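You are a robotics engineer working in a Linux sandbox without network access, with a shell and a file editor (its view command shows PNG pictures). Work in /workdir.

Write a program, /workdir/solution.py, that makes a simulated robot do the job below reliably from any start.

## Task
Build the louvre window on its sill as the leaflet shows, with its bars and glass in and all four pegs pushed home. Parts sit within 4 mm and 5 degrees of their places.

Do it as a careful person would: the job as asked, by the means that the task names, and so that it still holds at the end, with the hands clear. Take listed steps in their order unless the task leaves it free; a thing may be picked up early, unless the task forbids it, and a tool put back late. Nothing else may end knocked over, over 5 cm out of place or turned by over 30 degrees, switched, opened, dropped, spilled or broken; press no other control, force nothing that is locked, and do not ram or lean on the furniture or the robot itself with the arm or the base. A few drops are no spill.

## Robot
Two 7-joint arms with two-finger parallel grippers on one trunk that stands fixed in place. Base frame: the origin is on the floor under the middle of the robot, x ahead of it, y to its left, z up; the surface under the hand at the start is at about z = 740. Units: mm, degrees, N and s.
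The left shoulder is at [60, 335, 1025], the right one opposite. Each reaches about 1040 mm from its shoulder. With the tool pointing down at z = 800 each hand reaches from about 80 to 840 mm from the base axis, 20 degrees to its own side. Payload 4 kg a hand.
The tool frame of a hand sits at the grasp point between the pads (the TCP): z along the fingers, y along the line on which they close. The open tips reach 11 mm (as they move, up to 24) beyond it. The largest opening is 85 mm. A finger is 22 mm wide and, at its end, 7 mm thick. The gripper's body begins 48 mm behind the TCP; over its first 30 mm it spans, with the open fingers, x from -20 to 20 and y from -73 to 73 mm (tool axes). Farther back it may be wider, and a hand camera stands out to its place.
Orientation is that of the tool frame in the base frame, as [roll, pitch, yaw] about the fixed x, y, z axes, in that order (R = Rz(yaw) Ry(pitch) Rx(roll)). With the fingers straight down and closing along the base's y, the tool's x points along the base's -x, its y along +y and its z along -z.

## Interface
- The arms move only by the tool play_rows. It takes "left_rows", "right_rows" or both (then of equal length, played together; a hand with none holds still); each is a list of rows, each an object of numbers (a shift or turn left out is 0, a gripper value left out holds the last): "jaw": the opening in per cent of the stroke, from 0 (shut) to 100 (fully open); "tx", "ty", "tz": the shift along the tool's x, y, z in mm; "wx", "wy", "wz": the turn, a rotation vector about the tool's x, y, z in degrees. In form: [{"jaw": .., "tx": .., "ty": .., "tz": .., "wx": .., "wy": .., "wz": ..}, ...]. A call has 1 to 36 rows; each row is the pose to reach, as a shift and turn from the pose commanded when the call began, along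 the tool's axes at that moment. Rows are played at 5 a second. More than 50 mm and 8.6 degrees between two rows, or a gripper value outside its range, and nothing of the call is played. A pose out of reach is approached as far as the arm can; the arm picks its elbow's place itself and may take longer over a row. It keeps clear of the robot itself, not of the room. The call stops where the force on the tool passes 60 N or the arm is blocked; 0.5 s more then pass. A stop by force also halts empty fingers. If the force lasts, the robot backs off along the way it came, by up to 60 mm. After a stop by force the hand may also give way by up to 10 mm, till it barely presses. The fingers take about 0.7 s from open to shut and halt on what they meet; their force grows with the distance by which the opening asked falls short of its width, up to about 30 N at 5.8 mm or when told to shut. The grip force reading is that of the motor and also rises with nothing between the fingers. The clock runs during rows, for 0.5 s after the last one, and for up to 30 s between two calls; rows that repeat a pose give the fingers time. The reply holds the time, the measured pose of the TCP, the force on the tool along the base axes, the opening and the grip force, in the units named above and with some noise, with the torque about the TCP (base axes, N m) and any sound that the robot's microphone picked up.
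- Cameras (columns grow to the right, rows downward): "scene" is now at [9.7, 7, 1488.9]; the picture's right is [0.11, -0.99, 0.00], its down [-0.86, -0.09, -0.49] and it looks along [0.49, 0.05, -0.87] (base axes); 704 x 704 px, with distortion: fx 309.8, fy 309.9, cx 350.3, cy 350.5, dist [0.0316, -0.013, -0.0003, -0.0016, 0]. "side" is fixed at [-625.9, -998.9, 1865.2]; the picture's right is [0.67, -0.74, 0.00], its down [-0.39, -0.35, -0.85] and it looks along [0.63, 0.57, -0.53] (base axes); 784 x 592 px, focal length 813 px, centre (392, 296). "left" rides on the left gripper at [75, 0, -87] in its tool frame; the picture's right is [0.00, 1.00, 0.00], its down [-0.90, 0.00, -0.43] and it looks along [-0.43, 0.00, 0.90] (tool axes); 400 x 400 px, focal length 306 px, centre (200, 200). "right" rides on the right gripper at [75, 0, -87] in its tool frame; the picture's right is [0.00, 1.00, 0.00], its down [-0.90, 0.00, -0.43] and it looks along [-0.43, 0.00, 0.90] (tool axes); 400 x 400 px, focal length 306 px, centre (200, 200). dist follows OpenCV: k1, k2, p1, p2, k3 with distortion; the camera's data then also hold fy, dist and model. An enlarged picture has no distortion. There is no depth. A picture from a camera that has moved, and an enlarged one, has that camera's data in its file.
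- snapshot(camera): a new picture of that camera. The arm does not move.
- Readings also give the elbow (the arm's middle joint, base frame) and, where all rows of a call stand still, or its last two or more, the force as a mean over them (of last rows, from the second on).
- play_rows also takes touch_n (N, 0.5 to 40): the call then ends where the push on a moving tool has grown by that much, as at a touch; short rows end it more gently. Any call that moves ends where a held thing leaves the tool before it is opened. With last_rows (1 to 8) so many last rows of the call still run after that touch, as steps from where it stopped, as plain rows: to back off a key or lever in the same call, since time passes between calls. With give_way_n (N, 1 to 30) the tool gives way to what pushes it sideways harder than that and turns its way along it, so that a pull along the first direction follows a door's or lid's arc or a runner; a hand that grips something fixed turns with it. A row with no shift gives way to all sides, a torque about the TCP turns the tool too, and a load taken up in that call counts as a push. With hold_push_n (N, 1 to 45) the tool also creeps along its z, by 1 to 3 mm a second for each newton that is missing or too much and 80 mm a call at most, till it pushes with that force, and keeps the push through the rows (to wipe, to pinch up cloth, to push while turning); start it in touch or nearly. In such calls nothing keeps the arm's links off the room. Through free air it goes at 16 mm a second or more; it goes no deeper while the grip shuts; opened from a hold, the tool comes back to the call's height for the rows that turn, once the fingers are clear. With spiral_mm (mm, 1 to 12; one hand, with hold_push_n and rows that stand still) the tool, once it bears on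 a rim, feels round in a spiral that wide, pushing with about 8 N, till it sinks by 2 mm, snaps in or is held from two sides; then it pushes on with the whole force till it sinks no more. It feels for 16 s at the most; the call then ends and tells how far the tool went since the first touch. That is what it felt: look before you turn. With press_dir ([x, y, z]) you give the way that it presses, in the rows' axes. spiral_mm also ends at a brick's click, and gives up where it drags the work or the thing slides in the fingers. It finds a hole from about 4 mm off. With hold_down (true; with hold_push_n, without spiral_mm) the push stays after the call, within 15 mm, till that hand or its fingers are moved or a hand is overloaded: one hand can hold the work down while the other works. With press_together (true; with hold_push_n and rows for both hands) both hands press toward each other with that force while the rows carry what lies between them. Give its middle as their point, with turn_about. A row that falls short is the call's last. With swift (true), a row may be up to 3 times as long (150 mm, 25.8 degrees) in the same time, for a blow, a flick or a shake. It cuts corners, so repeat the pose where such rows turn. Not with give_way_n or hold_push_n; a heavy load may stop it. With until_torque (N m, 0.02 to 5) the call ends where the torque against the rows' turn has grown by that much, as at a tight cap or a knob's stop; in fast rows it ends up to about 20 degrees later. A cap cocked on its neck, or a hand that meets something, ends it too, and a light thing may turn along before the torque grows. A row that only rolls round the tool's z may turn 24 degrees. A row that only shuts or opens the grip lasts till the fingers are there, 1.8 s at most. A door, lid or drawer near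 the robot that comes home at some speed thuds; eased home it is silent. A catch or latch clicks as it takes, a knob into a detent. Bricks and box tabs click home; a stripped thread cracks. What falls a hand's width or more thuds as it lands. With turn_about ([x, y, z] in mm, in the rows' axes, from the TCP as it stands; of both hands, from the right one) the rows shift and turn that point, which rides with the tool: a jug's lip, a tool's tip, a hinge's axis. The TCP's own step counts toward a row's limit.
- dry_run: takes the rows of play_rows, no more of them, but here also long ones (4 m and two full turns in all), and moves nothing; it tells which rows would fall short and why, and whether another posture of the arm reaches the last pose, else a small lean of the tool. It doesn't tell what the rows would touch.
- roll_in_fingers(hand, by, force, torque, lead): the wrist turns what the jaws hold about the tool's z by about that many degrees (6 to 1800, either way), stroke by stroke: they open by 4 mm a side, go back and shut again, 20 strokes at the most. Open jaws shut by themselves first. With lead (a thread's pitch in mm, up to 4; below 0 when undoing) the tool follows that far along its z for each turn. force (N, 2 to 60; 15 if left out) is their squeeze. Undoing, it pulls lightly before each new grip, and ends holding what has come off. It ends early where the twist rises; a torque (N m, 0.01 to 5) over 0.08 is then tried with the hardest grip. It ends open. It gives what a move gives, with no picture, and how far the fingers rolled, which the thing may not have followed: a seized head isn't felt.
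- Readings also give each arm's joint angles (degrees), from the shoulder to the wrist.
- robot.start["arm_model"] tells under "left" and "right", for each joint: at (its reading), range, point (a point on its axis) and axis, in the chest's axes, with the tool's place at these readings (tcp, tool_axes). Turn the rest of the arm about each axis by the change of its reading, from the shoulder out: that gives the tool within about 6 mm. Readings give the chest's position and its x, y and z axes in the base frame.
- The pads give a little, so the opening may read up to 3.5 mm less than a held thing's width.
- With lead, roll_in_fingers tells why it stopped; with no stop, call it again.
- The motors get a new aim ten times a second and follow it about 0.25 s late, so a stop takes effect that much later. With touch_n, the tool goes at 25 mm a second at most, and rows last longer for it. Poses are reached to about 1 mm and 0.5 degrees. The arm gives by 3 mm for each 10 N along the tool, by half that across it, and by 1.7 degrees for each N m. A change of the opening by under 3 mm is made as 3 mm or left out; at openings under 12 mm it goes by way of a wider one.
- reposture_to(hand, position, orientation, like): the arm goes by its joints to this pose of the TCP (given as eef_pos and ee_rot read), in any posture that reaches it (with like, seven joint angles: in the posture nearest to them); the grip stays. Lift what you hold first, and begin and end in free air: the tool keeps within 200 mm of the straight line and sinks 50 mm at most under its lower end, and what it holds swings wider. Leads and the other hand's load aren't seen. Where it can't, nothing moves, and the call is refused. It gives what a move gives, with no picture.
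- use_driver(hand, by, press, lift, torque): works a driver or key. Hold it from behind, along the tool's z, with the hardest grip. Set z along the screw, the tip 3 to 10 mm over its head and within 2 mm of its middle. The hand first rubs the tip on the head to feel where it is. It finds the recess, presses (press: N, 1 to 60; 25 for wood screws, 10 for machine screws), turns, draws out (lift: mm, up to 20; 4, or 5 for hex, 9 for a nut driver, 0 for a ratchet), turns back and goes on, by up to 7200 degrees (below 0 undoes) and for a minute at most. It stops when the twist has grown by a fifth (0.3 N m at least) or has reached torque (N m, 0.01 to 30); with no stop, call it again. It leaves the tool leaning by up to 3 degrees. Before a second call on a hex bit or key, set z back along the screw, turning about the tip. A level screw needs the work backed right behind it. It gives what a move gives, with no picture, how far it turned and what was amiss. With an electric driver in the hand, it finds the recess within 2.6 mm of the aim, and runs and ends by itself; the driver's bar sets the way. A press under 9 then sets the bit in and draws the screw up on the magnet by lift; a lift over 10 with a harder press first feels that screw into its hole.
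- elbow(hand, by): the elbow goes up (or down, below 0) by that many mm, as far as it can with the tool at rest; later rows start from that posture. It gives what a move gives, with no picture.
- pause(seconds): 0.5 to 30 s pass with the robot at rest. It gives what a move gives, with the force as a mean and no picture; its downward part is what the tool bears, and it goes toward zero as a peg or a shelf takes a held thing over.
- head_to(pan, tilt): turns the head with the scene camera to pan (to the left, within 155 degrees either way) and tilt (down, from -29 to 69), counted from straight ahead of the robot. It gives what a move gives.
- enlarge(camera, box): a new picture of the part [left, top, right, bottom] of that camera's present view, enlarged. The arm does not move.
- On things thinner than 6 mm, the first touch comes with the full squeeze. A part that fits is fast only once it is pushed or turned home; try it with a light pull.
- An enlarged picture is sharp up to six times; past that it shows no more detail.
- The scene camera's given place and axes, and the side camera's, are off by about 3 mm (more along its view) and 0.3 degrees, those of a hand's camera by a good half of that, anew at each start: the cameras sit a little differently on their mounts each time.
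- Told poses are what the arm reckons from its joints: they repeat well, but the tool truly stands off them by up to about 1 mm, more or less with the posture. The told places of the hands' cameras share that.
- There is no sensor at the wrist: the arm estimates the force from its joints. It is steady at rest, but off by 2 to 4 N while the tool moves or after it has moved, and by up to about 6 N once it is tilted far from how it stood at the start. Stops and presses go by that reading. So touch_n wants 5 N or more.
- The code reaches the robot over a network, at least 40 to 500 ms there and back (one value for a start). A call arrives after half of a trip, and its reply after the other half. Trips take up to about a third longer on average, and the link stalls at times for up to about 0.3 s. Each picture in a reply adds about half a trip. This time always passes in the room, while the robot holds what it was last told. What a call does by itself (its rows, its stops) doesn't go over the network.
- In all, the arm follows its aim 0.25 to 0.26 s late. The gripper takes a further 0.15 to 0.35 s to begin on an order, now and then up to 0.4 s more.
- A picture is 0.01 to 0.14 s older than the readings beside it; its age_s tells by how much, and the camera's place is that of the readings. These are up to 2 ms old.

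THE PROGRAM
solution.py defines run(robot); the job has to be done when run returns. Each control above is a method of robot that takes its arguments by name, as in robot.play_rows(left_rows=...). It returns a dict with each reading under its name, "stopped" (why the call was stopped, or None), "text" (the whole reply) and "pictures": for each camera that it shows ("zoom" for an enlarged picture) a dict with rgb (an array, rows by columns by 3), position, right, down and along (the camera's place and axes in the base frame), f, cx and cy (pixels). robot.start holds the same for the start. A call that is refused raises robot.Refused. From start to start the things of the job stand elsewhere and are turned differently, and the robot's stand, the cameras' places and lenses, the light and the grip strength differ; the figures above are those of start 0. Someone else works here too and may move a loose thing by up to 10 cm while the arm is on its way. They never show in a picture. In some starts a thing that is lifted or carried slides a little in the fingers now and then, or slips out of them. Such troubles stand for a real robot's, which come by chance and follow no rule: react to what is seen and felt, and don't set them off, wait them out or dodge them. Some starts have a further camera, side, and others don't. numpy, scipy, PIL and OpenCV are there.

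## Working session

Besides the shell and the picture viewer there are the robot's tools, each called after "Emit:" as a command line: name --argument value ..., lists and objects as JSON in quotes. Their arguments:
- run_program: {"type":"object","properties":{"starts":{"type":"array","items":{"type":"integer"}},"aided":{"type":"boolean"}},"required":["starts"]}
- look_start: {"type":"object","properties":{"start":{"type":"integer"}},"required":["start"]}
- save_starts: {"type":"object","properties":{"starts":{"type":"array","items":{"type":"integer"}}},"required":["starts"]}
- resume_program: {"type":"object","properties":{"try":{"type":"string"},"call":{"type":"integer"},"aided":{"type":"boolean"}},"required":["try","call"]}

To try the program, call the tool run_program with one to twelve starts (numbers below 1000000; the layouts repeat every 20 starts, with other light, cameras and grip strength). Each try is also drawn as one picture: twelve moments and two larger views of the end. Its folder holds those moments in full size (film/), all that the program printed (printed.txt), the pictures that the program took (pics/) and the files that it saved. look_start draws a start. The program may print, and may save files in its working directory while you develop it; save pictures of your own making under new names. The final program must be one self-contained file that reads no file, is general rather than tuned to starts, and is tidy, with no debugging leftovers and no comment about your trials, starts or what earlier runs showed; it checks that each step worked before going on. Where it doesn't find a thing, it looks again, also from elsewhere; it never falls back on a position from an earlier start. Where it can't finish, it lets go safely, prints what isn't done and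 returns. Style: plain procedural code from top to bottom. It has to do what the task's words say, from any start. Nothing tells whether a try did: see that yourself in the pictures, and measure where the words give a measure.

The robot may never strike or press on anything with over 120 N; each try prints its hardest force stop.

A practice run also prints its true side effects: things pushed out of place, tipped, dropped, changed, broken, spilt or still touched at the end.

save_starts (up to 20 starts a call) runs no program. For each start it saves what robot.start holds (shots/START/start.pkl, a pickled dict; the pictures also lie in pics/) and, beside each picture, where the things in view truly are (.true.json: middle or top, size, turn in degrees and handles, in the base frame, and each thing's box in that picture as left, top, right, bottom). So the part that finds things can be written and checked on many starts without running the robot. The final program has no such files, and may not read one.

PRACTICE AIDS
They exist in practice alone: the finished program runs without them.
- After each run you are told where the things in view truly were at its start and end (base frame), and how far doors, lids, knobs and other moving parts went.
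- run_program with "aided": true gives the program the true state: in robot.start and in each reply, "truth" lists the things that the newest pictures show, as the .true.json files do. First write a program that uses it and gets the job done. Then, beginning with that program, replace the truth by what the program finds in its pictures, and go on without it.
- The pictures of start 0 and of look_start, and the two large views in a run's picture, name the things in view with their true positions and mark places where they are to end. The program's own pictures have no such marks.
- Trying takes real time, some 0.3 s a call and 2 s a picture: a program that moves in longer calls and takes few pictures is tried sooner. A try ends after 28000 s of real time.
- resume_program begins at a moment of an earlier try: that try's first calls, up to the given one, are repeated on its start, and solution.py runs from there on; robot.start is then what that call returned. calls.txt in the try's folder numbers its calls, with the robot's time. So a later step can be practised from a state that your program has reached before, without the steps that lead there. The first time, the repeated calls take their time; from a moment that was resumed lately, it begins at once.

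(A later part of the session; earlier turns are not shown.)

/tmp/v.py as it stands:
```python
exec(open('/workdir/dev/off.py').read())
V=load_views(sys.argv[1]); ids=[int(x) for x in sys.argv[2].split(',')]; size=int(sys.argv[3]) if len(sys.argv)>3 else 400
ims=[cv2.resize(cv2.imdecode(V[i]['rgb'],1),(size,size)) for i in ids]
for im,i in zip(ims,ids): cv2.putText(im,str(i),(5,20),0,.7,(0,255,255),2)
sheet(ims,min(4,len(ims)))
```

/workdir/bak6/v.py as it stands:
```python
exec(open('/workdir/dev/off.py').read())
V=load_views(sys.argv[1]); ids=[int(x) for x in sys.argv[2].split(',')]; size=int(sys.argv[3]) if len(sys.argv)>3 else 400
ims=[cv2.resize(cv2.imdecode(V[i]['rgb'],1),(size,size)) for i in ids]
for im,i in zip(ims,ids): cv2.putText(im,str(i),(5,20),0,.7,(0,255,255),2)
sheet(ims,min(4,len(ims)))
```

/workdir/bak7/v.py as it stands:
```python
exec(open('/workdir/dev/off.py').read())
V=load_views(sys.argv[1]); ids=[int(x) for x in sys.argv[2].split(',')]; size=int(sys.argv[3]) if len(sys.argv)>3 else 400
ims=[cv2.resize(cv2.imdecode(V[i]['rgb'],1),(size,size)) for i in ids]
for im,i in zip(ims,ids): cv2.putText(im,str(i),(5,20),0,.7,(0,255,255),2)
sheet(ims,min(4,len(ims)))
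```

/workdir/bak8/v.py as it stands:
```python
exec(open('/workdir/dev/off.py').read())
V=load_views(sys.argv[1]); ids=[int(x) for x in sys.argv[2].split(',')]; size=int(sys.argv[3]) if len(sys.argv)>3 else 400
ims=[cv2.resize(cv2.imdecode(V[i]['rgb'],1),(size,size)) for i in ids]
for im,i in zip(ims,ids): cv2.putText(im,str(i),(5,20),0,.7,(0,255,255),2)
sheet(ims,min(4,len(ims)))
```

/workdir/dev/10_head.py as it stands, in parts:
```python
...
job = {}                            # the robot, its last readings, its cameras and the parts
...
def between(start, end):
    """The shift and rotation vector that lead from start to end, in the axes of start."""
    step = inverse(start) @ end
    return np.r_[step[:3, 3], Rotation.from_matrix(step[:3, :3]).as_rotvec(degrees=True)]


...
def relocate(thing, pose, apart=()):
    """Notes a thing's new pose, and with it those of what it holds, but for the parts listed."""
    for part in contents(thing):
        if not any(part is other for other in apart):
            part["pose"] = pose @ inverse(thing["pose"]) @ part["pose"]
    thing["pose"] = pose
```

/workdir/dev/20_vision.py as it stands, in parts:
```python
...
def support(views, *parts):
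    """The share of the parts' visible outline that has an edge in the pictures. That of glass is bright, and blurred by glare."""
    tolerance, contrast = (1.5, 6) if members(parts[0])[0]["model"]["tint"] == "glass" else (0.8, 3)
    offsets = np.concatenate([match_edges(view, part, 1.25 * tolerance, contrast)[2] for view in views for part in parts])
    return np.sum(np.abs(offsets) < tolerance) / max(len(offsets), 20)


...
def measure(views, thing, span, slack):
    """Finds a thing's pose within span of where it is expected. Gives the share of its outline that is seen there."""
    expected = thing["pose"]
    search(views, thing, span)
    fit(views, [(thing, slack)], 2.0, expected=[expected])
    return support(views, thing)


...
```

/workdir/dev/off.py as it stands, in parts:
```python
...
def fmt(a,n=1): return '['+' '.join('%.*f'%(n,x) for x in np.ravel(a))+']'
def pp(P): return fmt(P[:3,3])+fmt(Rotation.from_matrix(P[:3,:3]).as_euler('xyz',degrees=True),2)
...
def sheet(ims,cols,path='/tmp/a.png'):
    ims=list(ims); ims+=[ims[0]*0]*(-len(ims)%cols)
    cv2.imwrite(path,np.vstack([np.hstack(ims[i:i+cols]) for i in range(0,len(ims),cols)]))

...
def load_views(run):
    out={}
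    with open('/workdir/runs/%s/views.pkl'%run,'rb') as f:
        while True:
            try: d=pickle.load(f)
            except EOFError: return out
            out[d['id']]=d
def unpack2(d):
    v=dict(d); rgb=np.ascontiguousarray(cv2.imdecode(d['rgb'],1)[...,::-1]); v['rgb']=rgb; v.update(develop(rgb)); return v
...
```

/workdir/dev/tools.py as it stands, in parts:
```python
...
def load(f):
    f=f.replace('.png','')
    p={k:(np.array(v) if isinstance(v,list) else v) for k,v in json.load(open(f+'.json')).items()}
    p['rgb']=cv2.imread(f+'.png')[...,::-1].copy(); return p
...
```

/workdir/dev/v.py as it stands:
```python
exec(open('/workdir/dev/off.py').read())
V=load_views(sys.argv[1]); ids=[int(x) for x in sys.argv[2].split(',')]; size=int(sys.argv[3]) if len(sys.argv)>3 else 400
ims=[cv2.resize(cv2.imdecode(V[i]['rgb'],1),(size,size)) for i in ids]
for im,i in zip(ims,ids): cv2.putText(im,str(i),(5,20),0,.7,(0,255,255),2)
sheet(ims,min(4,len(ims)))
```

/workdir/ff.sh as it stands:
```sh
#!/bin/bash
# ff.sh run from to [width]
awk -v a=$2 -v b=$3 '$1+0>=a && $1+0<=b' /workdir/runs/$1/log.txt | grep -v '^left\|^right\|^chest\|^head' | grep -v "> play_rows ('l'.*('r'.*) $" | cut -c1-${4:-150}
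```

```bash
cd /workdir; for d in runs/078*; do echo "== $d"; grep -E "inspect peg|eased" $d/log.txt | awk '{ if ($2=="eased") print $1,$2,$3,$4,$5,$6,$7,$8,$9; else print $1,$2,$4,$5,$6,$7,$8,$9}' | head -34 | tr '\n' ';' | sed 's/eased //g; s/inspect /I/g; s/ of /\//g; s/ lag / l/g; s/ push / p/g'; echo; done
```

```text
== runs/078_start108
228 1.8/0.0 l8.2 p14.4;235 I235 [-41.4 -0.4 0.0 0.0 0.0;236 I236 [-41.4 -0.5 0.0 0.0 0.0;272 49.6/47.4 l24.3 p33.2;277 I277 [-0.4 -0.2 -0.1 0.0 -0.0;311 1.0/0.0 l8.1 p14.5;317 I317 [-43.1 1.5 -0.1 0.0 -0.0;318 I318 [-43.0 1.5 -0.1 0.0 -0.0;355 51.7/49.0 l22.4 p40.5;360 I360 [-0.4 0.6 -0.1 -0.0 -0.0;538 10.1/0.0 l7.0 p11.7;544 I544 [-38.9 0.2 0.4 0.0 0.0;545 I545 [-38.9 0.2 0.4 0.0 0.0;577 45.1/44.9 l24.4 p36.8;583 I583 [-1.0 0.6 -0.1 -0.0 -0.0;614 6.1/0.0 l6.7 p14.8;620 I620 [-39.9 1.7 0.2 -0.0 0.0;621 I621 [-39.9 1.7 0.2 -0.0 0.0;654 47.7/45.9 l16.5 p37.8;659 I659 [-0.8 0.2 -0.2 -0.0 -0.0;660 I660 [-0.4 -0.4 -0.1 0.0 -0.0;661 I661 [-0.3 0.5 -0.1 -0.0 -0.0;662 I662 [-1.0 0.7 -0.1 -0.0 -0.0;663 I663 [-0.8 0.2 -0.2 -0.0 -0.0;
== runs/078_start109
223 5.0/0.0 l10.6 p14.4;229 I229 [-38.0 -0.4 0.3 -0.0 0.0;230 I230 [-38.0 -0.2 0.3 -0.0 0.0;267 45.1/44.0 l26.0 p33.2;272 I272 [-0.2 -0.4 -0.1 -0.0 -0.0;305 7.2/0.0 l2.9 p6.0;311 I311 [-33.4 1.3 0.1 -0.0 0.0;312 I312 [-33.4 1.4 0.1 -0.0 0.0;346 41.8/39.4 l18.6 p32.7;351 I351 [-0.2 0.5 -0.1 0.0 -0.0;524 5.4/0.0 l10.4 p16.9;530 I530 [-39.1 -0.8 0.3 0.0 0.0;531 I531 [-39.1 -0.8 0.3 0.0 0.0;565 45.1/45.1 l27.2 p39.2;571 I571 [-0.5 -0.2 -0.1 0.0 -0.0;604 10.4/0.0 l5.6 p13.3;610 I610 [-32.4 0.2 0.3 0.0 0.0;611 I611 [-32.4 0.2 0.3 0.0 0.0;641 38.0/38.4 l19.4 p45.2;646 I646 [-0.7 0.4 -0.1 -0.0 -0.0;647 I647 [-0.1 -0.4 -0.1 0.0 -0.0;648 I648 [-0.2 0.5 -0.1 0.0 -0.0;649 I649 [-0.5 -0.2 -0.1 0.0 -0.0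;650 I650 [-0.7 0.4 -0.2 -0.0 -0.0;
== runs/078_start110

== runs/078_start111
209 6.0/0.0 l14.9 p16.5;215 I215 [-38.9 -0.3 0.3 -0.0 0.0;216 I216 [-38.8 -0.3 0.3 -0.0 0.0;254 46.1/44.8 l29.9 p34.5;259 I259 [-0.5 -0.1 -0.1 -0.0 -0.0;294 5.1/0.0 l9.1 p14.9;301 I301 [-38.4 -0.1 0.3 0.0 0.0;302 I302 [-38.4 -0.1 0.3 0.0 0.0;337 45.9/44.4 l22.0 p34.1;342 I342 [-0.5 -0.2 -0.0 0.0 0.0;473 10.9/0.0 l-0.3 p0.3;490 10.4/-0.5 l0.2 p1.3;502 10.1/-0.4 l0.5 p0.0;514 10.8/-0.3 l-0.3 p-0.2;529 10.3/-0.3 l0.3 p0.1;539 10.1/-0.3 l0.4 p-0.3;551 10.1/-0.2 l0.5 p-0.9;572 I572 [-21.4 2.6 0.8 -0.0 0.1;573 I573 [-21.4 2.6 0.8 -0.0 0.1;589 I589 [-21.2 2.5 0.7 0.0 0.1;590 I590 [-21.2 2.5 0.7 0.0 0.1;606 I606 [-21.2 2.4 0.6 0.0 0.1;607 I607 [-21.2 2.4 0.6 0.0 0.1;623 I623 [-21.6 2.3 0.5 -0.0 0.0;624 I624 [-21.6 2.3 0.5 -0.0 0.0;640 I640 [-21.2 2.0 -0.1 0.0 -0.0;641 I641 [-21.3 2.0 -0.1 0.0 -0.0;657 I657 [-21.7 1.7 -0.1 -0.0 -0.0;658 I658 [-21.7 1.7 -0.1 -0.0 -0.0;674 I674 [-22.4 1.8 -0.1 0.0 -0.0;675 I675 [-22.4 1.8 -0.1 0.0 0.0;697 I697 [-23.2 1.9 -0.2 0.0 -0.0;698 I698 [-23.3 1.7 -0.2 0.0 -0.0;714 I714 [-24.6 1.4 -0.2 0.0 -0.0;
== runs/078_start114
263 10.7/0.0 l-0.1 p-1.7;275 9.2/0.0 l4.4 p3.3;281 I281 [-25.1 1.7 -0.3 -0.0 -0.0;282 I282 [-26.0 1.3 0.2 -0.0 0.0;315 34.3/32.0 l24.0 p32.2;320 I320 [0.6 -0.1 0.0 0.0 0.0;352 10.4/-0.3 l0.2 p-0.8;369 11.1/0.0 l-0.5 p1.5;384 5.2/0.0 l10.0 p16.0;390 I390 [-38.4 1.7 -0.3 -0.0 -0.0;391 I391 [-38.2 1.6 -0.3 -0.0 -0.0;426 44.5/44.2 l19.9 p34.6;431 I431 [-0.4 0.6 -0.1 0.0 -0.0;597 10.1/0.0 l0.6 p0.3;613 10.5/-0.6 l0.1 p-0.0;626 1.2/0.0 l9.8 p14.1;632 I632 [-43.2 0.6 -0.2 0.0 -0.0;633 I633 [-43.1 0.7 -0.2 0.0 -0.0;666 49.5/49.1 l26.3 p35.6;672 I672 [-1.0 0.4 -0.0 0.0 0.0;701 10.8/0.0 l-0.2 p-0.9;714 10.7/-0.4 l-0.1 p-0.0;728 8.7/0.0 l5.2 p9.1;734 I734 [-36.5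 2.2 0.6 -0.0 0.1;735 I735 [-36.6 2.2 0.6 -0.0 0.1;764 43.0/42.6 l14.1 p35.8;769 I769 [-0.9 0.8 -0.2 -0.0 -0.0;770 I770 [-0.9 0.8 -0.2 -0.0 -0.0;771 I771 [-1.0 0.4 -0.0 0.0 0.0;772 I772 [-1.0 0.6 0.5 0.0 0.0;773 I773 [0.7 -0.0 0.0 -0.0 0.0;
== runs/078_start115

== runs/078_start119
219 3.0/0.0 l12.8 p14.0;225 I225 [-40.9 0.0 0.1 0.0 0.0;226 I226 [-40.8 0.1 0.1 0.0 0.0;265 48.4/46.8 l33.2 p33.2;270 I270 [-0.7 0.3 -0.0 0.0 -0.0;304 5.0/0.0 l8.8 p14.6;310 I310 [-38.1 1.2 0.3 -0.0 0.0;311 I311 [-38.2 1.3 0.3 -0.0 0.0;345 44.8/44.2 l21.6 p34.7;350 I350 [-0.5 0.4 -0.0 0.0 -0.0;
== runs/078_start121
223 11.0/0.0 l-0.4 p-0.1;239 I239 [-28.9 -2.7 -0.1 -0.0 -0.0;246 I240 [-30.7 -3.7 -0.1 -0.0 -0.0;346 I346 [-37.1 -5.9 -0.2 -0.0 -0.0;353 I347 [-31.0 -3.5 -0.1 -0.0 -0.0;391 I391 [-19.2 -1.3 0.1 0.0 0.0;398 I392 [-30.7 -3.7 -0.1 -0.0 -0.0;437 I437 [-1.3 0.2 -0.1 0.0 -0.0;444 I438 [-30.8 -3.5 -0.2 -0.0 -0.0;
```

```bash
cd /workdir; for r in 074 075; do echo == $r; grep -E "probe|GAVE" runs/${r}_start101/log.txt | cut -c1-150; done
```

```text
== 074
1 probe r 0 net 27 x -90 [-90.1 0.5 0.1 0.0 -0.2 -0.0] [3.1 0.6 -0.6] [-0.17 0.39 -0.14] [0.6 1.5 -0.1]
3 probe truth 0 (-83.0, 91, [419.0, -82.0, 1004.0]) [402.8 -83.7 1005.1][0.03 -0.09 6.74]
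5 probe truth -35 (-56.0, 125, [416.0, -82.0, 1014.0]) [402.7 -83.4 1005.4][-0.11 -34.89 6.76]
7 probe truth 25 (-104.0, 65, [418.0, -83.0, 998.0]) [403.4 -84.2 1005.9][0.01 25.01 6.84]
8 probe r 0 net 27 x -60 [-60.7 0.2 -0.2 -0.2 -0.3 -0.3] [2.1 -0.9 0.7] [-0.22 0.34 0.09] [0.0 0.9 0.0]
9 probe r 0 net 27 x -53 [-52.2 -0.2 -0.2 -0.2 0.2 0.2] [0.5 0.4 0.6] [-0.42 0.09 -0.15] [0.0 1.1 -0.1]
10 probe r 0 net 27 x -22 [-22.2 0.4 -0.0 0.3 0.2 0.3] [1.0 -0.4 -0.3] [-0.51 0.07 -0.19] [-0.1 1.1 -0.1]
11 probe r 45 net 72 x -47 [-46.8 0.0 0.4 45.1 -0.6 -0.2] [4.5 0.7 1.1] [-0.30 0.41 0.29] [-1.0 0.6 0.7]
12 probe r 45 net 72 x -35 [-39.5 1.1 -1.3 44.9 0.5 0.4] [-6.8 -0.9 2.1] [-0.47 -0.06 0.02] [4.3 2.1 0.5]
13 probe (-39.0, 93, [489.0, -73.0, 1005.0])
13 GAVE UP bit
== 075
1 probe r -21 true 21 x -26 [-25.8 0.7 0.4 -21.0 -0.1 -0.5] [3.5 0.0 0.2] [-0.27 0.35 -0.30] [0.8 1.2 0.4]
2 probe r -21 true 21 x -20 [-20.4 -0.9 -0.1 -20.9 -0.2 0.0] [0.7 -0.2 -0.1] [-0.47 0.22 -0.15] [0.5 1.5 0.1]
3 probe r -24 true 18 x -26 [-25.8 0.3 -0.1 -24.2 0.2 0.2] [4.7 -0.4 -0.6] [-0.33 0.63 -0.35] [0.8 1.3 0.0]
4 probe r -24 true 18 x -20 [-20.1 0.0 -0.1 -24.2 0.2 0.2] [2.3 -0.2 0.5] [-0.31 0.27 -0.21] [0.6 1.4 0.0]
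5 probe r -27 true 15 x -26 [-26.3 0.4 0.4 -26.9 -0.3 0.0] [3.4 -1.0 0.2] [-0.16 0.46 -0.27] [0.5 1.0 0.3]
6 probe r -27 true 15 x -20 [-19.8 -0.2 -0.2 -26.9 0.2 -0.4] [2.4 -1.3 0.2] [-0.35 0.19 -0.05] [0.4 1.2 0.0]
7 probe r -30 true 12 x -26 [-26.2 -0.4 -0.1 -29.6 0.1 0.2] [4.5 0.4 -0.3] [-0.28 0.64 -0.30] [0.6 1.4 0.0]
8 probe r -30 true 12 x -20 [-20.1 0.1 0.1 -30.1 -0.3 0.0] [2.4 -1.0 0.1] [-0.31 0.30 -0.23] [0.4 1.1 0.0]
9 probe r -33 true 9 x -26 [-25.7 -0.0 0.2 -33.4 0.0 0.1] [4.2 -1.3 -0.7] [-0.14 0.40 -0.37] [0.7 1.3 0.1]
10 probe r -33 true 9 x -20 [-19.6 -0.5 -0.2 -32.9 0.0 0.1] [2.1 -0.6 -0.9] [-0.55 0.17 -0.14] [0.5 1.4 0.0]
11 probe r -36 true 6 x -26 [-25.9 0.5 0.2 -36.0 0.1 -0.3] [3.5 -1.3 -0.8] [-0.27 0.38 -0.24] [0.5 1.2 0.0]
12 probe r -36 true 6 x -20 [-20.6 0.0 -0.3 -36.0 -0.1 0.2] [1.2 -1.7 -0.5] [-0.23 0.18 -0.11] [0.4 1.5 0.2]
13 probe r -39 true 3 x -26 [-26.0 0.3 -0.3 -39.2 0.1 -0.1] [4.0 -0.6 -0.7] [-0.37 0.42 -0.31] [0.5 1.4 0.1]
14 probe r -39 true 3 x -20 [-19.6 -0.7 0.6 -39.1 0.2 -0.1] [1.5 -1.6 -0.3] [-0.33 0.20 -0.15] [0.4 1.4 0.0]
15 probe r -42 true 0 x -26 [-26.0 0.3 -0.1 -41.8 0.0 0.1] [3.8 -1.6 -0.7] [-0.49 0.38 -0.50] [0.5 1.4 -0.1]
16 probe r -42 true 0 x -20 [-20.3 0.5 -0.4 -41.8 0.0 0.2] [1.1 -2.0 -0.1] [-0.23 0.14 -0.03] [0.5 1.3 0.1]
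17 probe r -45 true -3 x -26 [-26.2 -0.3 -0.0 -45.3 -0.4 -0.0] [4.8 -1.7 -0.3] [-0.28 0.59 -0.37] [0.3 1.3 0.1]
18 probe r -45 true -3 x -20 [-19.9 -0.2 -0.1 -45.3 0.3 -0.3] [2.9 -1.3 -0.7] [-0.30 0.22 -0.28] [0.3 1.5 0.0]
19 probe r -48 true -6 x -26 [-25.8 0.5 0.0 -47.6 0.1 0.0] [3.6 -2.0 0.1] [-0.20 0.45 -0.24] [0.3 1.1 0.1]
20 probe r -48 true -6 x -20 [-20.0 -1.0 0.6 -48.1 -0.3 -0.2] [3.2 -2.2 0.4] [-0.29 0.37 -0.20] [0.2 1.3 0.1]
21 probe r -51 true -9 x -26 [-26.3 0.7 -0.3 -51.0 0.0 -0.1] [5.2 -1.9 0.0] [-0.17 0.47 -0.57] [0.5 1.3 0.3]
22 probe r -51 true -9 x -20 [-19.7 -0.3 -0.4 -51.1 -0.0 -0.1] [2.3 -1.4 0.2] [-0.44 0.19 -0.17] [0.4 1.0 0.1]
23 probe r -54 true -12 x -26 [-25.6 0.8 0.6 -54.0 -0.0 0.2] [4.3 -1.2 -1.1] [-0.30 0.36 -0.43] [0.3 1.1 0.2]
24 probe r -54 true -12 x -20 [-20.4 -0.6 -0.4 -53.9 -0.0 0.3] [2.5 -1.9 -0.7] [-0.41 0.33 -0.19] [0.2 1.3 -0.2]
25 probe r -20 true 22 x -47 [-47.4 0.3 0.5 -20.1 0.0 -0.0] [3.7 -0.1 -0.7] [-0.34 0.64 -0.29] [-1.0 1.7 -1.9]
26 probe r -20 true 22 x -35 [-34.5 -0.0 -0.8 -20.1 0.0 -0.0] [1.1 -1.3 1.3] [-0.21 0.22 -0.13] [-1.1 1.8 -1.7]
27 probe r -22 true 20 x -47 [-47.3 -0.0 0.2 -21.9 -0.1 0.0] [4.3 -1.4 -0.1] [-0.06 0.55 -0.20] [-0.9 1.7 -1.8]
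28 probe r -22 true 20 x -35 [-34.7 -0.2 0.2 -21.9 -0.1 0.0] [0.4 -1.1 -0.8] [-0.42 0.00 -0.05] [-1.1 1.7 -1.9]
29 probe r -24 true 18 x -47 [-47.5 0.7 -0.2 -23.9 0.4 0.1] [4.0 -0.9 0.5] [-0.05 0.51 -0.20] [-1.0 1.5 -1.6]
30 probe r -24 true 18 x -35 [-34.6 -0.5 0.1 -23.9 -0.1 -0.0] [1.7 -0.7 -0.3] [-0.39 0.29 -0.16] [-1.1 1.7 -1.8]
31 probe r -26 true 16 x -47 [-46.8 -0.1 0.2 -26.2 -0.2 -0.1] [4.0 -1.1 -1.5] [-0.22 0.52 -0.38] [-0.9 1.7 -1.6]
32 probe r -26 true 16 x -35 [-35.4 0.1 0.3 -26.2 -0.2 -0.1] [1.3 -1.0 1.2] [-0.28 0.17 -0.10] [-1.0 1.8 -1.5]
33 probe r -28 true 14 x -47 [-46.7 0.0 -0.5 -27.7 0.1 -0.0] [3.7 0.1 -0.2] [-0.33 0.45 -0.29] [-1.0 1.6 -1.9]
34 probe r -28 true 14 x -35 [-35.3 -0.0 0.2 -28.2 0.2 -0.0] [1.9 -2.0 0.1] [-0.24 0.21 -0.09] [-1.2 1.7 -1.8]
35 probe r -30 true 12 x -47 [-46.8 -0.0 -0.0 -30.0 0.1 0.1] [4.6 0.1 0.4] [-0.26 0.58 -0.29] [-1.2 1.5 -1.6]
36 probe r -30 true 12 x -35 [-34.7 0.3 -0.3 -30.0 -0.3 -0.0] [1.5 -0.2 -0.3] [-0.45 0.20 -0.18] [-1.3 1.6 -1.7]
37 probe r -32 true 10 x -47 [-47.2 0.1 0.4 -31.9 -0.1 0.0] [2.5 -0.5 -0.5] [-0.28 0.28 -0.27] [-1.2 1.6 -1.8]
38 probe r -32 true 10 x -35 [-35.2 0.2 -0.5 -32.0 0.0 0.1] [1.6 -0.6 -0.6] [-0.40 0.21 -0.21] [0.0 1.8 -1.2]
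39 probe r -34 true 8 x -47 [-45.0 0.5 -0.2 -34.1 -0.1 0.1] [10.3 -0.1 -0.5] [-0.20 0.46 -0.27] [-0.6 1.6 -1.2]
40 probe r -34 true 8 x -28 [-33.3 0.3 0.3 -34.2 0.4 -0.3] [-5.8 -2.4 0.8] [-0.48 0.13 -0.26] [5.7 2.3 0.0]
41 probe r -34 true 8 x -44 [-40.4 -0.5 -0.1 -34.1 -0.1 0.1] [5.4 -0.8 0.0] [-0.17 0.34 -0.34] [-1.2 0.2 -0.3]
42 probe r -34 true 8 x -48 [-46.2 -0.4 0.1 -34.0 0.0 0.3] [10.8 0.5 -3.5] [-0.32 0.52 -0.30] [-1.0 0.3 -0.1]
43 probe r -34 true 8 x -30 [-34.9 0.1 -0.2 -33.8 0.2 -0.3] [-4.5 -2.0 -0.4] [-0.55 0.23 -0.18] [1.3 0.3 -0.4]
43 GAVE UP done
```

```bash
cd /workdir; ./ff.sh 078_start121 205 450 200 | grep -v " press \|spot \|time_s\|SAVE" | cut -c1-200
```

```text
205 check 205 0.92 372 0.98
208 check 208 0.93 144 1.00
211 backed [12.8 -1.7 -2.4] [-0.5 -0.9 0.0] [-13.8, 64.6, -38.9, 62.9, 18.2, 58.5, 77.4] [426.0, 426.8, 1209.1]
215 sight [214, 215] [-0.7 -0.0 0.0 -0.0 0.4 -0.2] held [1.00] [1.00 0.00] anchors [1.00 1.00] ['[-0.1 -0.4 -0.2]', '[-0.0 0.0 -0.0]']
218 lined [0.24 -0.40 0.05] [0.29 0.54 0.00] [40.3, 66.9, -44.4, 60.9, 59.2, 66.4, 90.5]
218 in [-16.75 -0.39 0.52 0.29 0.54 0.00] [-0.2 -0.3 -0.9]
219 in [3.65 0.01 0.42 0.29 0.54 0.00] [-1.7 0.3 -1.1]
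223 eased 11.0 of 0.0 lag -0.4 push -0.1 [0.0 0.0 0.0 10.9 -0.2 0.2] [0.0 -0.1 0.2 -0.1 -0.1 0.7] [39.4, 68.7, -44.3, 55.4, 58.6, 67.7, 95.6]
227 SHORT right [6.6 0.7 0.8 -0.1 0.9 -0.3] [23.2, 61.4, -43.6, 87.6, 76.8, 25.4, 69.3] 0
227 grip peg [-6.8 -0.8 -1.2] [23.2, 61.4, -43.6, 87.6, 76.8, 25.4, 69.3]
228 WIDTH 7.9
229 TROUBLE cannot get hold of the peg again
233    > play_rows ('l', '[450.5 410.4 1180.9]', '[-2.7 -0.5 -0.5]', 0.0) stopped in row 20 (right hand): the force on the tool passed its limit at 118 N (the readings are from after the stop)
239 inspect peg 239 [-28.9 -2.7 -0.1 -0.0 -0.0 4.8] [0.48 0.58 0.56 0.60 0.46 0.48 0.52] 1.00
246 inspect peg 240 [-30.7 -3.7 -0.1 -0.0 -0.0 9.1] [0.52 0.59 0.60 0.65 0.56 0.59 0.60] 1.00
260 hunt [254, 256, 258, 260] [510.9 406.1 752.2][-118.36 1.91 -13.01] 0.78
268 hunt [262, 264, 266, 268] [516.6 406.7 748.9][118.17 2.72 164.19] 0.53
268 hunt [262, 264, 266, 268] [518.0 406.9 748.2][-59.37 -1.29 166.98] 0.58
268 recognise [531.0 400.4 751.2][118.14 2.39 166.04] [0.59 0.58 0.57 0.55] [0.60 0.57 0.60 0.57]
276 hunt [270, 272, 274, 276] [517.9 405.6 750.3][-59.89 0.40 165.71] 0.53
276 hunt [270, 272, 274, 276] [517.3 407.2 748.4][-33.57 -0.11 -13.97] 0.56
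276 recognise [531.5 400.1 750.8][-59.39 0.11 166.02] [0.57 0.52 0.53 0.53] [0.63 0.53 0.47 0.54]
284 hunt [278, 280, 282, 284] [478.5 415.3 750.5][-67.36 -3.98 168.05] 0.78
292 hunt [286, 288, 290, 292] [480.3 415.0 750.1][121.40 -0.14 165.84] 0.50
292 hunt [286, 288, 290, 292] [491.5 413.8 748.0][150.24 -0.23 -14.14] 0.54
292 recognise [506.2 406.7 749.9][29.95 -1.26 166.19] [0.43 0.43 0.53 0.55] [0.62 0.44 0.54 0.48]
300 hunt [294, 296, 298, 300] [519.5 407.8 745.9][-119.45 -1.97 -15.04] 0.50
300 hunt [294, 296, 298, 300] [518.8 407.1 747.6][150.98 -0.26 -14.22] 0.53
300 recognise [528.4 400.8 749.1][27.98 -3.07 166.06] [0.53 0.57 0.59 0.60] [0.54 0.56 0.66 0.58]
308 hunt [302, 304, 306, 308] [515.6 404.1 753.1][179.39 0.76 165.85] 0.58
309 reposture left [-26.6, 13.0, -20.1, 67.9, 4.2, 99.5, 157.8] [140.0, 376.0, 1434.9]
310     -> [-49.8, 20.3, -60.2, 66.8, 17.8, 102.1, 145.4] [144.2, 442.9, 1421.0] [449.9 409.8 1180.2][-179.80 0.00 -150.20]
317 hunt [311, 313, 315, 317] [519.9 407.3 746.4][63.94 -0.16 -14.01] 0.55
317 hunt [311, 313, 315, 317] [519.2 407.0 747.1][-59.33 0.05 166.14] 0.56
317 recognise [532.3 400.3 750.2][-59.10 -0.03 166.82] [0.53 0.57 0.57 0.56] [0.58 0.53 0.52 0.59]
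325 hunt [319, 321, 323, 325] [516.6 405.9 750.1][-57.29 -1.21 166.55] 0.53
325 hunt [319, 321, 323, 325] [518.3 407.0 747.8][-32.82 1.86 -13.32] 0.56
325 recognise [517.3 403.7 750.6][-32.91 0.91 -13.87] [0.55 0.51 0.55 0.53] [0.55 0.48 0.46 0.62]
333 hunt [327, 329, 331, 333] [799.0 -224.8 803.2][63.79 -46.95 166.66] 0.37
341 hunt [335, 337, 339, 341] [780.5 -197.2 820.4][3.91 -67.90 144.93] 0.56
341 hunt [335, 337, 339, 341] [780.5 -203.2 815.3][82.07 69.15 -11.10] 0.55
341 recognise [785.3 -201.9 811.6][86.44 70.22 -6.51] [0.43 0.74 0.91 0.81] [0.61 0.75 0.98 0.98]
342 TROUBLE no hand can get at the peg
346 inspect peg 346 [-37.1 -5.9 -0.2 -0.0 -0.0 9.6] [0.64 0.53 0.70 0.53 0.52 0.65 0.52] 1.00
353 inspect peg 347 [-31.0 -3.5 -0.1 -0.0 -0.0 8.6] [0.54 0.62 0.64 0.65 0.55 0.48 0.60] 1.00
367 hunt [361, 363, 365, 367] [757.8 -206.1 862.9][-41.68 68.81 -37.56] 0.54
375 hunt [369, 371, 373, 375] [761.2 -207.8 858.5][72.38 67.68 -27.96] 0.54
375 hunt [369, 371, 373, 375] [762.3 -208.8 854.9][68.87 67.71 -28.31] 0.55
375 recognise [760.2 -205.4 864.0][68.47 69.32 -28.84] [0.78 0.80 0.85 0.81] [0.70 0.91 0.79 0.86]
376 plan right 278 True 0 15 [746.4 -216.9 900.1][136.99 -61.22 123.30] 1
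379 near [0.70 0.91 0.76 0.88 0.35]
383 seize [-0.3 0.2 0.2 0.0 -0.2 -0.2]
383 grip peg [-1.4 -1.8 -0.6] [-38.5, 89.2, -82.2, 57.7, 16.0, 57.5, 104.7]
384 WIDTH 0.0
386 TROUBLE cannot get hold of the peg
391 inspect peg 391 [-19.2 -1.3 0.1 0.0 0.0 2.8] [0.55 0.53 0.59 0.53 0.64 0.63 0.52] 1.00
398 inspect peg 392 [-30.7 -3.7 -0.1 -0.0 -0.0 9.1] [0.58 0.61 0.59 0.66 0.53 0.47 0.58] 1.00
412 hunt [406, 408, 410, 412] [753.9 -204.7 870.7][71.06 69.52 -31.52] 0.49
420 hunt [414, 416, 418, 420] [779.6 -204.2 819.1][-100.27 65.86 -40.37] 0.52
420 hunt [414, 416, 418, 420] [780.2 -197.2 821.2][-57.45 -65.84 135.82] 0.52
420 recognise [776.3 -203.8 832.2][-103.19 67.80 -43.82] [0.91 0.73 0.24 0.42] [0.78 0.86 0.96 0.89]
421 reposture right [-54.8, 36.6, -96.5, 66.6, 40.1, 112.5, 124.3] [190.9, -538.1, 1367.2]
422     -> [-49.5, 20.5, -60.4, 66.6, 18.2, 102.3, 144.8] [145.9, -444.0, 1421.0] [450.4 -409.3 1180.4][-180.00 0.00 150.10]
422 plan right 302 False 0 8.2 [777.6 -219.0 824.4][150.46 -52.36 109.68] 2
425 near [0.77 0.85 0.94 0.89 0.51]
429 seize [0.2 -1.0 0.6 0.2 -0.1 -0.2]
429 grip peg [-0.9 -2.0 1.0] [-28.7, 80.3, -51.6, 50.9, -8.6, 55.7, 116.3]
430 WIDTH 0.0
432 TROUBLE cannot get hold of the peg
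437 inspect peg 437 [-1.3 0.2 -0.1 0.0 -0.0 -0.0] [0.64 0.61 0.59 0.48 0.45 0.59 0.36] 1.00
444 inspect peg 438 [-30.8 -3.5 -0.2 -0.0 -0.0 8.5] [0.52 0.60 0.61 0.65 0.51 0.45 0.64] 1.00
```

```bash
cd /workdir; ./ff.sh 078_start121 219 240 330 | cut -c1-330; grep -n -A22 "^229 TROUBLE" runs/078_start121/log.txt | cut -c1-200 | tail -20; python dev/v.py 078_start121 214,215,230,231,232,239,240,242 450
```

```text
219 in [3.65 0.01 0.42 0.29 0.54 0.00] [-1.7 0.3 -1.1]
219 press [0.0 0.0 0.0 0.0 0.0 0.0] [0.0 0.0 0.0 0.0 0.0 0.0] [0.0 0.0 0.0 0.0 0.0 0.0] [-179.8, -19.2, -91.9] [179.7, 13.9, 178.1]
220 press [0.0 0.0 0.0 2.8 -0.7 0.3] [0.0 0.0 0.0 -0.6 0.6 -0.3] [0.0 -0.1 0.1 0.0 0.0 0.3] [-179.8, -19.2, -91.9] [179.7, 13.9, 178.1]
221 press [0.0 0.0 0.0 6.8 -0.7 0.0] [-0.0 -0.0 0.0 -0.4 0.8 -0.1] [0.0 0.1 0.2 0.2 -0.4 0.2] [-179.8, -19.2, -91.9] [179.7, 13.9, 178.0]
222 press [0.0 0.0 0.0 11.0 -0.2 0.2] [0.0 -0.0 0.0 -0.4 0.3 -0.3] [0.1 0.0 0.2 0.1 0.0 0.7] [-179.8, -19.2, -91.9] [179.7, 13.9, 178.1]
223 eased 11.0 of 0.0 lag -0.4 push -0.1 [0.0 0.0 0.0 10.9 -0.2 0.2] [0.0 -0.1 0.2 -0.1 -0.1 0.7] [39.4, 68.7, -44.3, 55.4, 58.6, 67.7, 95.6]
227 SHORT right [6.6 0.7 0.8 -0.1 0.9 -0.3] [23.2, 61.4, -43.6, 87.6, 76.8, 25.4, 69.3] 0
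227 grip peg [-6.8 -0.8 -1.2] [23.2, 61.4, -43.6, 87.6, 76.8, 25.4, 69.3]
228 WIDTH 7.9
229 TROUBLE cannot get hold of the peg again
229 time_s: 435.8
229 ==== SAVE trouble229 call 229
233    > play_rows ('l', '[450.5 410.4 1180.9]', '[-2.7 -0.5 -0.5]', 0.0) stopped in row 20 (right hand): the force on the tool passed its limit at 118 N (the readings are from after the stop)
236 spot sill [236] [596.0 58.7 780.0][-0.00 0.00 -4.91] [-5.5 -0.9 -0.0 0.0 0.0 -2.9] 0.40
237 spot sill [237] [568.4 61.3 780.0][-0.00 0.00 -6.39] [-33.2 0.8 -0.0 -0.0 0.0 -4.4] 0.83
238 spot sill [238] [568.5 61.4 780.0][-0.00 0.00 -6.41] [0.1 0.1 0.0 -0.0 0.0 -0.0] 0.98
239 spot sill [239] [568.5 61.4 780.0][-0.00 0.00 -6.40] [-0.0 -0.0 0.0 -0.0 0.0 0.0] 0.95
239 inspect peg 239 [-28.9 -2.7 -0.1 -0.0 -0.0 4.8] [0.48 0.58 0.56 0.60 0.46 0.48 0.52] 1.00
131-left_ee_rot: [-180.0, -19.2, -91.8]
132-left_force: [-2.6, 0.7, 0.5]
133-left_mean force: [-2.5, 0.63, 0.4]
134-left_wrist_torque: [-0.06, -0.46, 0.06]
135-left_width: 0.0
136-left_grip_force: 23.5
137-left_joint angles: [-13.8, 64.6, -38.9, 62.9, 18.2, 58.6, 77.4]
138-left_elbow: [426.0, 426.8, 1209.1]
139-right_eef_pos: [499.4, 197.2, 776.6]
140-right_ee_rot: [150.9, 11.8, 171.2]
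141-right_force: [-2.5, -0.3, -0.3]
142-right_mean force: [-2.49, 0.13, -0.41]
143-right_wrist_torque: [0.03, -0.05, 0.24]
144-right_width: 23.9
145-right_grip_force: 0.1
146-right_joint angles: [23.4, 60.9, -42.9, 87.8, 77.4, 25.0, 68.0]
147-right_elbow: [397.9, -191.0, 1233.0]
148-right joints allow a turn about the tool's z of: [360.0, -110.0]
149-chest position: [0.1, 0.2, 1025.0]
150-chest axes: [[1.0, 0.0, 0.0001], [0.0, 1.0, 0.0], [-0.0001, 0.0, 1.0]]
```

View /tmp/a.png

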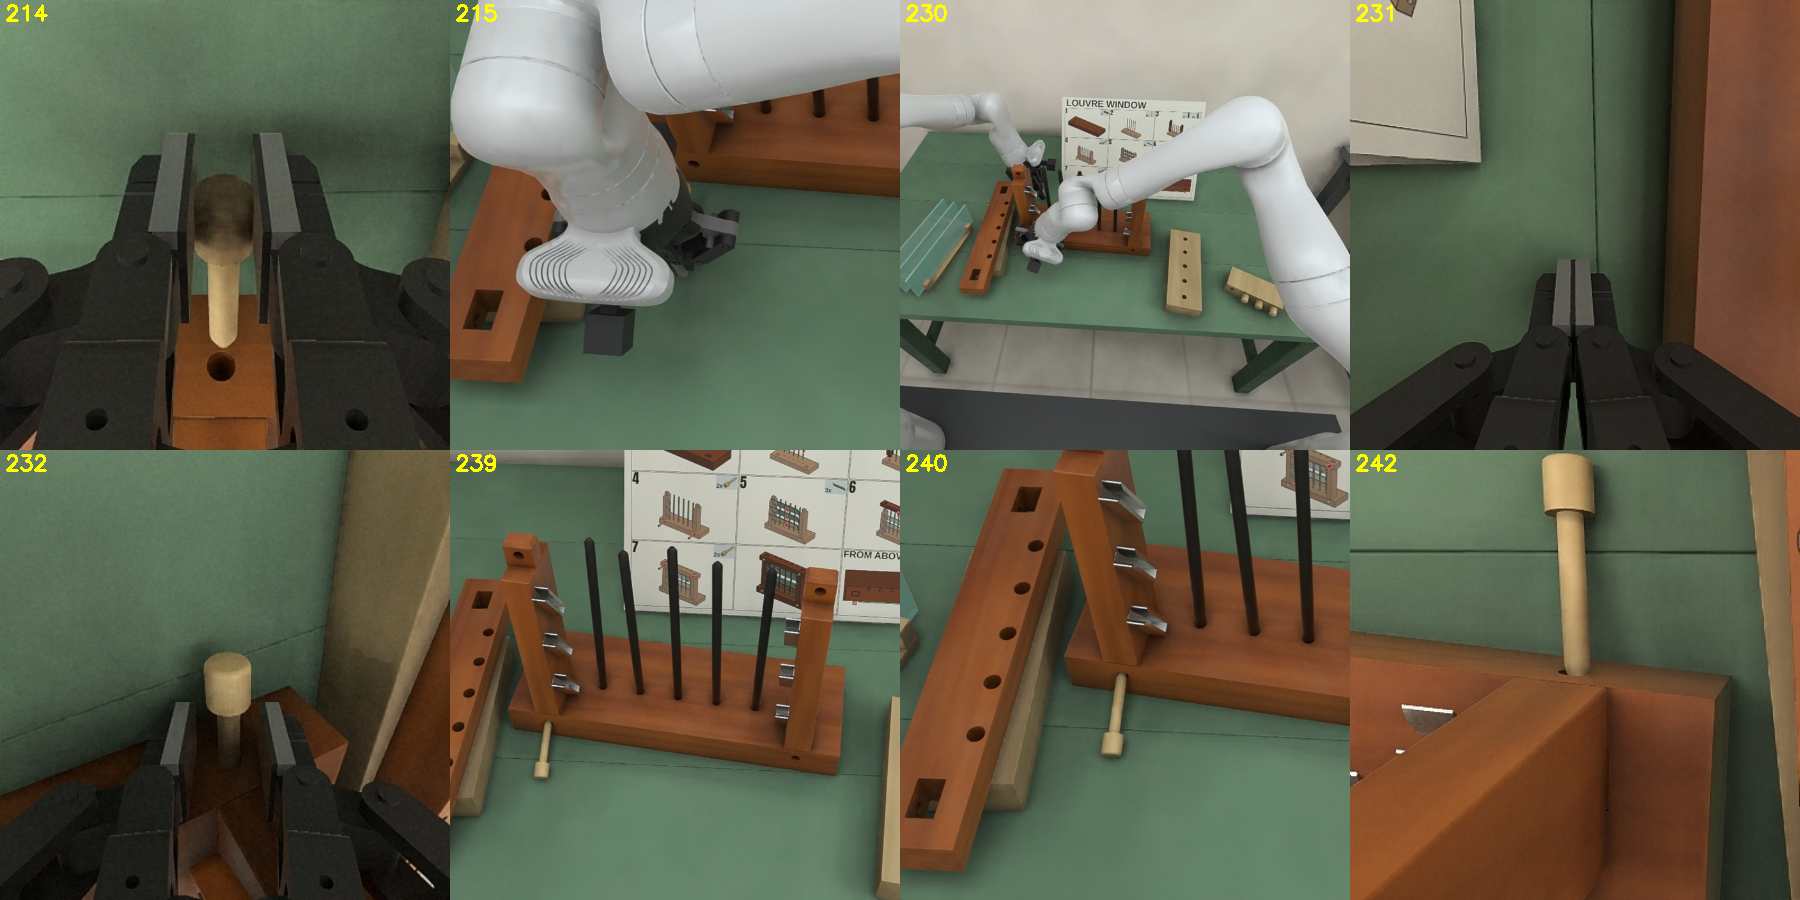

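```bash
cd /workdir; cat dev/off.py | head -80; cat > /tmp/t.py <<'E'
exec(open('/workdir/dev/off.py').read())
V=load_views('078_start121')
job.update(pickle.load(open('/workdir/runs/078_start121/job_trouble229.pkl','rb')))
sill=job['sill']; p0=sill['pose']
for i in (215,230,231,232,236):
    v=unpack2(V[i]); relocate(sill,p0)
    s0=support([v],sill)
    s=measure([v],sill,(45,15,0,0,0,8),(30,30,0,0,0,10))
    print(i,'%.2f'%s0,'%.2f'%s,fmt(between(p0,sill['pose'])),pp(V[i]['tool']['right']),pp(V[i]['tool']['left']))
E
python /tmp/t.py; sed -n 222,236p runs/078_start121/calls.txt
```

```text
import sys; sys.path.insert(0,"/workdir/dev")
import glob, time, pickle, sys
src=''.join(open(f).read() for f in sorted(glob.glob('/workdir/dev/[1-8]0_*.py')))
exec(compile(src,'lib','exec'))
np.set_printoptions(precision=2,suppress=True,linewidth=170)
def fmt(a,n=1): return '['+' '.join('%.*f'%(n,x) for x in np.ravel(a))+']'
def pp(P): return fmt(P[:3,3])+fmt(Rotation.from_matrix(P[:3,:3]).as_euler('xyz',degrees=True),2)
def unpack(d):
    v=dict(d); rgb=cv2.imdecode(d['rgb'],1); v['rgb']=rgb; v.update(develop(rgb)); return v
def survey(path):
    rec=pickle.load(open(path,'rb')); job.clear(); job.update(rec['job'],parts=[]); V={}
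    for d in rec['views']: V.setdefault(d['tag'],[]).append(unpack(d))
    T={}
    for t in rec['truth']: T.setdefault(t['name'],[]).append(t)
    return V,T
def overlay(view,parts,size=600):
    k=size/view['rgb'].shape[0]; im=cv2.resize(view['rgb'][...,::-1],None,fx=k,fy=k,interpolation=cv2.INTER_CUBIC)
    for part in parts:
        P,way,off=match_edges(view,part,1.0)
        for u,o in zip(project(view,apply(part['pose'],P))*k-.5,off):
            cv2.circle(im,(int(u[0]*16),int(u[1]*16)),18,(0,255,0) if abs(o)<0.7 else (255,0,255),-1,cv2.LINE_AA,4)
    return im
def sheet(ims,cols,path='/tmp/a.png'):
    ims=list(ims); ims+=[ims[0]*0]*(-len(ims)%cols)
    cv2.imwrite(path,np.vstack([np.hstack(ims[i:i+cols]) for i in range(0,len(ims),cols)]))

SILL=beam_model(124,370,40,-33,(18.8,28.8),5.25,-15); RAIL=beam_model(58,350,32,0,(19.6,29.6),6.4,-16)
def calib(V,T):
    s=T['window sill'][0]; r=T['head rail'][0]
    sill=new_part('sill',SILL,shift(*s['centre'][:2],780)@turn('z',s['yaw']+90)); rail=new_part('rail',RAIL,shift(*r['centre'][:2],772)@turn('z',r['yaw']+90))
    vs=V['sill']+V['rail']+V['cal']; fl=(10,10,0,0,0,5)
    for reach in(6,2):
        m=fit(vs,[(sill,fl),(rail,fl)],reach,{'scene':(4,4,6,.4,.4,.4),'left':(2,2,2,.25,.25,.25),'right':(2,2,2,.25,.25,.25)})
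        for c in m: job[c]['mount']=m[c]
    for l in V.values():
        for v in l: v['pose']=v['told']@job[v['camera']]['mount']
    return sill,rail
def onplane(view,px,z):
    d=view['pose'][:3,:3]@np.r_[(np.array(px)-view['centre'])/view['f'],1]; e=view['pose'][:3,3]; return e+d*(z-e[2])/d[2]
def fit_params(views,part,make,p0,slack,pslack,reach=3):
    """joint fit of pose and model params (numeric derivative of the matched points by nearest counterpart)"""
    from scipy.spatial import cKDTree
    p=np.array(p0,float); prior=part['pose']
    for reach in np.geomspace(reach,1,7):
        part['model']=make(p); rows=[];offs=[]
        for v in views:
            P,way,off=match_edges(v,part,reach); ok=np.isfinite(off); P,way,off=P[ok],way[ok],off[ok]
            if not len(P): continue
            loc=way@part['pose'][:3,:3]; row=[np.c_[loc,np.radians(np.cross(P,loc))]]
            for i in range(len(p)):
                q=p.copy(); q[i]+=0.02; e=outline(v,{**part,'model':make(q)},True)[:,:3]
                d=e[cKDTree(e).query(P)[1]]-P; d[norm(d)>0.2]=0; row.append(((d*loc).sum(1)/0.02)[:,None])
            rows.append(np.hstack(row)); offs.append(off)
        A=np.vstack(rows); b=np.concatenate(offs); sl=np.r_[slack,pslack]+1e-4; drift=np.r_[between(prior,part['pose']),p-p0]; st=np.zeros(len(sl))
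        for sp in reach*np.array([1,.5,.3,.25]):
            W=A.T/(1+((b-A@st)/sp)**2)**2; st=np.linalg.solve(W@A+np.diag(sl**-2.),W@b-drift/sl**2)
        part['pose']=part['pose']@from_twist(st[:6]); p+=st[6:]
    part['model']=make(p); return p

def load_views(run):
    out={}
    with open('/workdir/runs/%s/views.pkl'%run,'rb') as f:
        while True:
            try: d=pickle.load(f)
            except EOFError: return out
            out[d['id']]=d
def unpack2(d):
    v=dict(d); rgb=np.ascontiguousarray(cv2.imdecode(d['rgb'],1)[...,::-1]); v['rgb']=rgb; v.update(develop(rgb)); return v
def note(*a): print(*a)
def draw(*a): pass
def restore(run,name,d=None):
    job.clear(); job.update(pickle.load(open('/workdir/runs/%s/job_%s.pkl'%(run,name),'rb')))
    if d:
        for p,(n,P) in zip(job['parts'],d['parts']): p['pose']=P
215 1.00 0.66 [-4.3 -0.0 -0.0 0.0 -0.0 -5.9] [456.2 203.4 777.5][-179.90 14.30 178.50] [681.3 202.0 785.3][-179.80 -19.20 -91.90]
230 0.11 0.77 [-29.9 2.4 -0.0 0.0 -0.0 -0.2] [499.4 197.2 776.6][150.90 11.80 171.20] [680.3 202.8 785.2][-180.00 -19.20 -91.80]
231 0.15 0.89 [-18.7 0.2 0.0 0.0 -0.0 -0.2] [499.4 197.2 776.6][150.90 11.80 171.20] [680.3 202.8 785.2][-180.00 -19.20 -91.80]
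232 0.68 0.87 [-35.7 4.5 -0.0 -0.0 -0.0 -4.5] [499.4 197.2 776.6][150.90 11.80 171.20] [680.3 202.8 785.2][-180.00 -19.20 -91.80]
236 0.30 0.95 [-33.2 0.9 -0.0 -0.0 0.0 -4.4] [449.7 -408.8 1182.4][-179.70 -0.10 149.80] [450.5 410.5 1180.8][-179.90 0.00 -150.70]
222 424.2 s play_rows
223 426.8 s play_rows
224 428.4 s play_rows
225 430.2 s play_rows
226 431.3 s play_rows
227 432.5 s play_rows
228 434.3 s play_rows
229 435.8 s play_rows
230 436.1 s enlarge
231 436.6 s enlarge
232 437.0 s enlarge
233 441.9 s play_rows
234 443.2 s pause
235 449.6 s play_rows
236 449.9 s enlarge
```

```bash
cd /workdir; cat > /tmp/t.py <<'E'
exec(open('/workdir/dev/off.py').read())
V=load_views('078_start121')
a=cv2.imdecode(V[230]['rgb'],1); a=cv2.resize(a[200:460,130:390],(800,800),interpolation=cv2.INTER_CUBIC)
b=cv2.resize(cv2.imdecode(V[232]['rgb'],1),(800,800),interpolation=cv2.INTER_CUBIC); b=np.clip(b*1.8,0,255).astype(np.uint8)
sheet([a,b],2)
E
python /tmp/t.py
```

```text
(no output)
```

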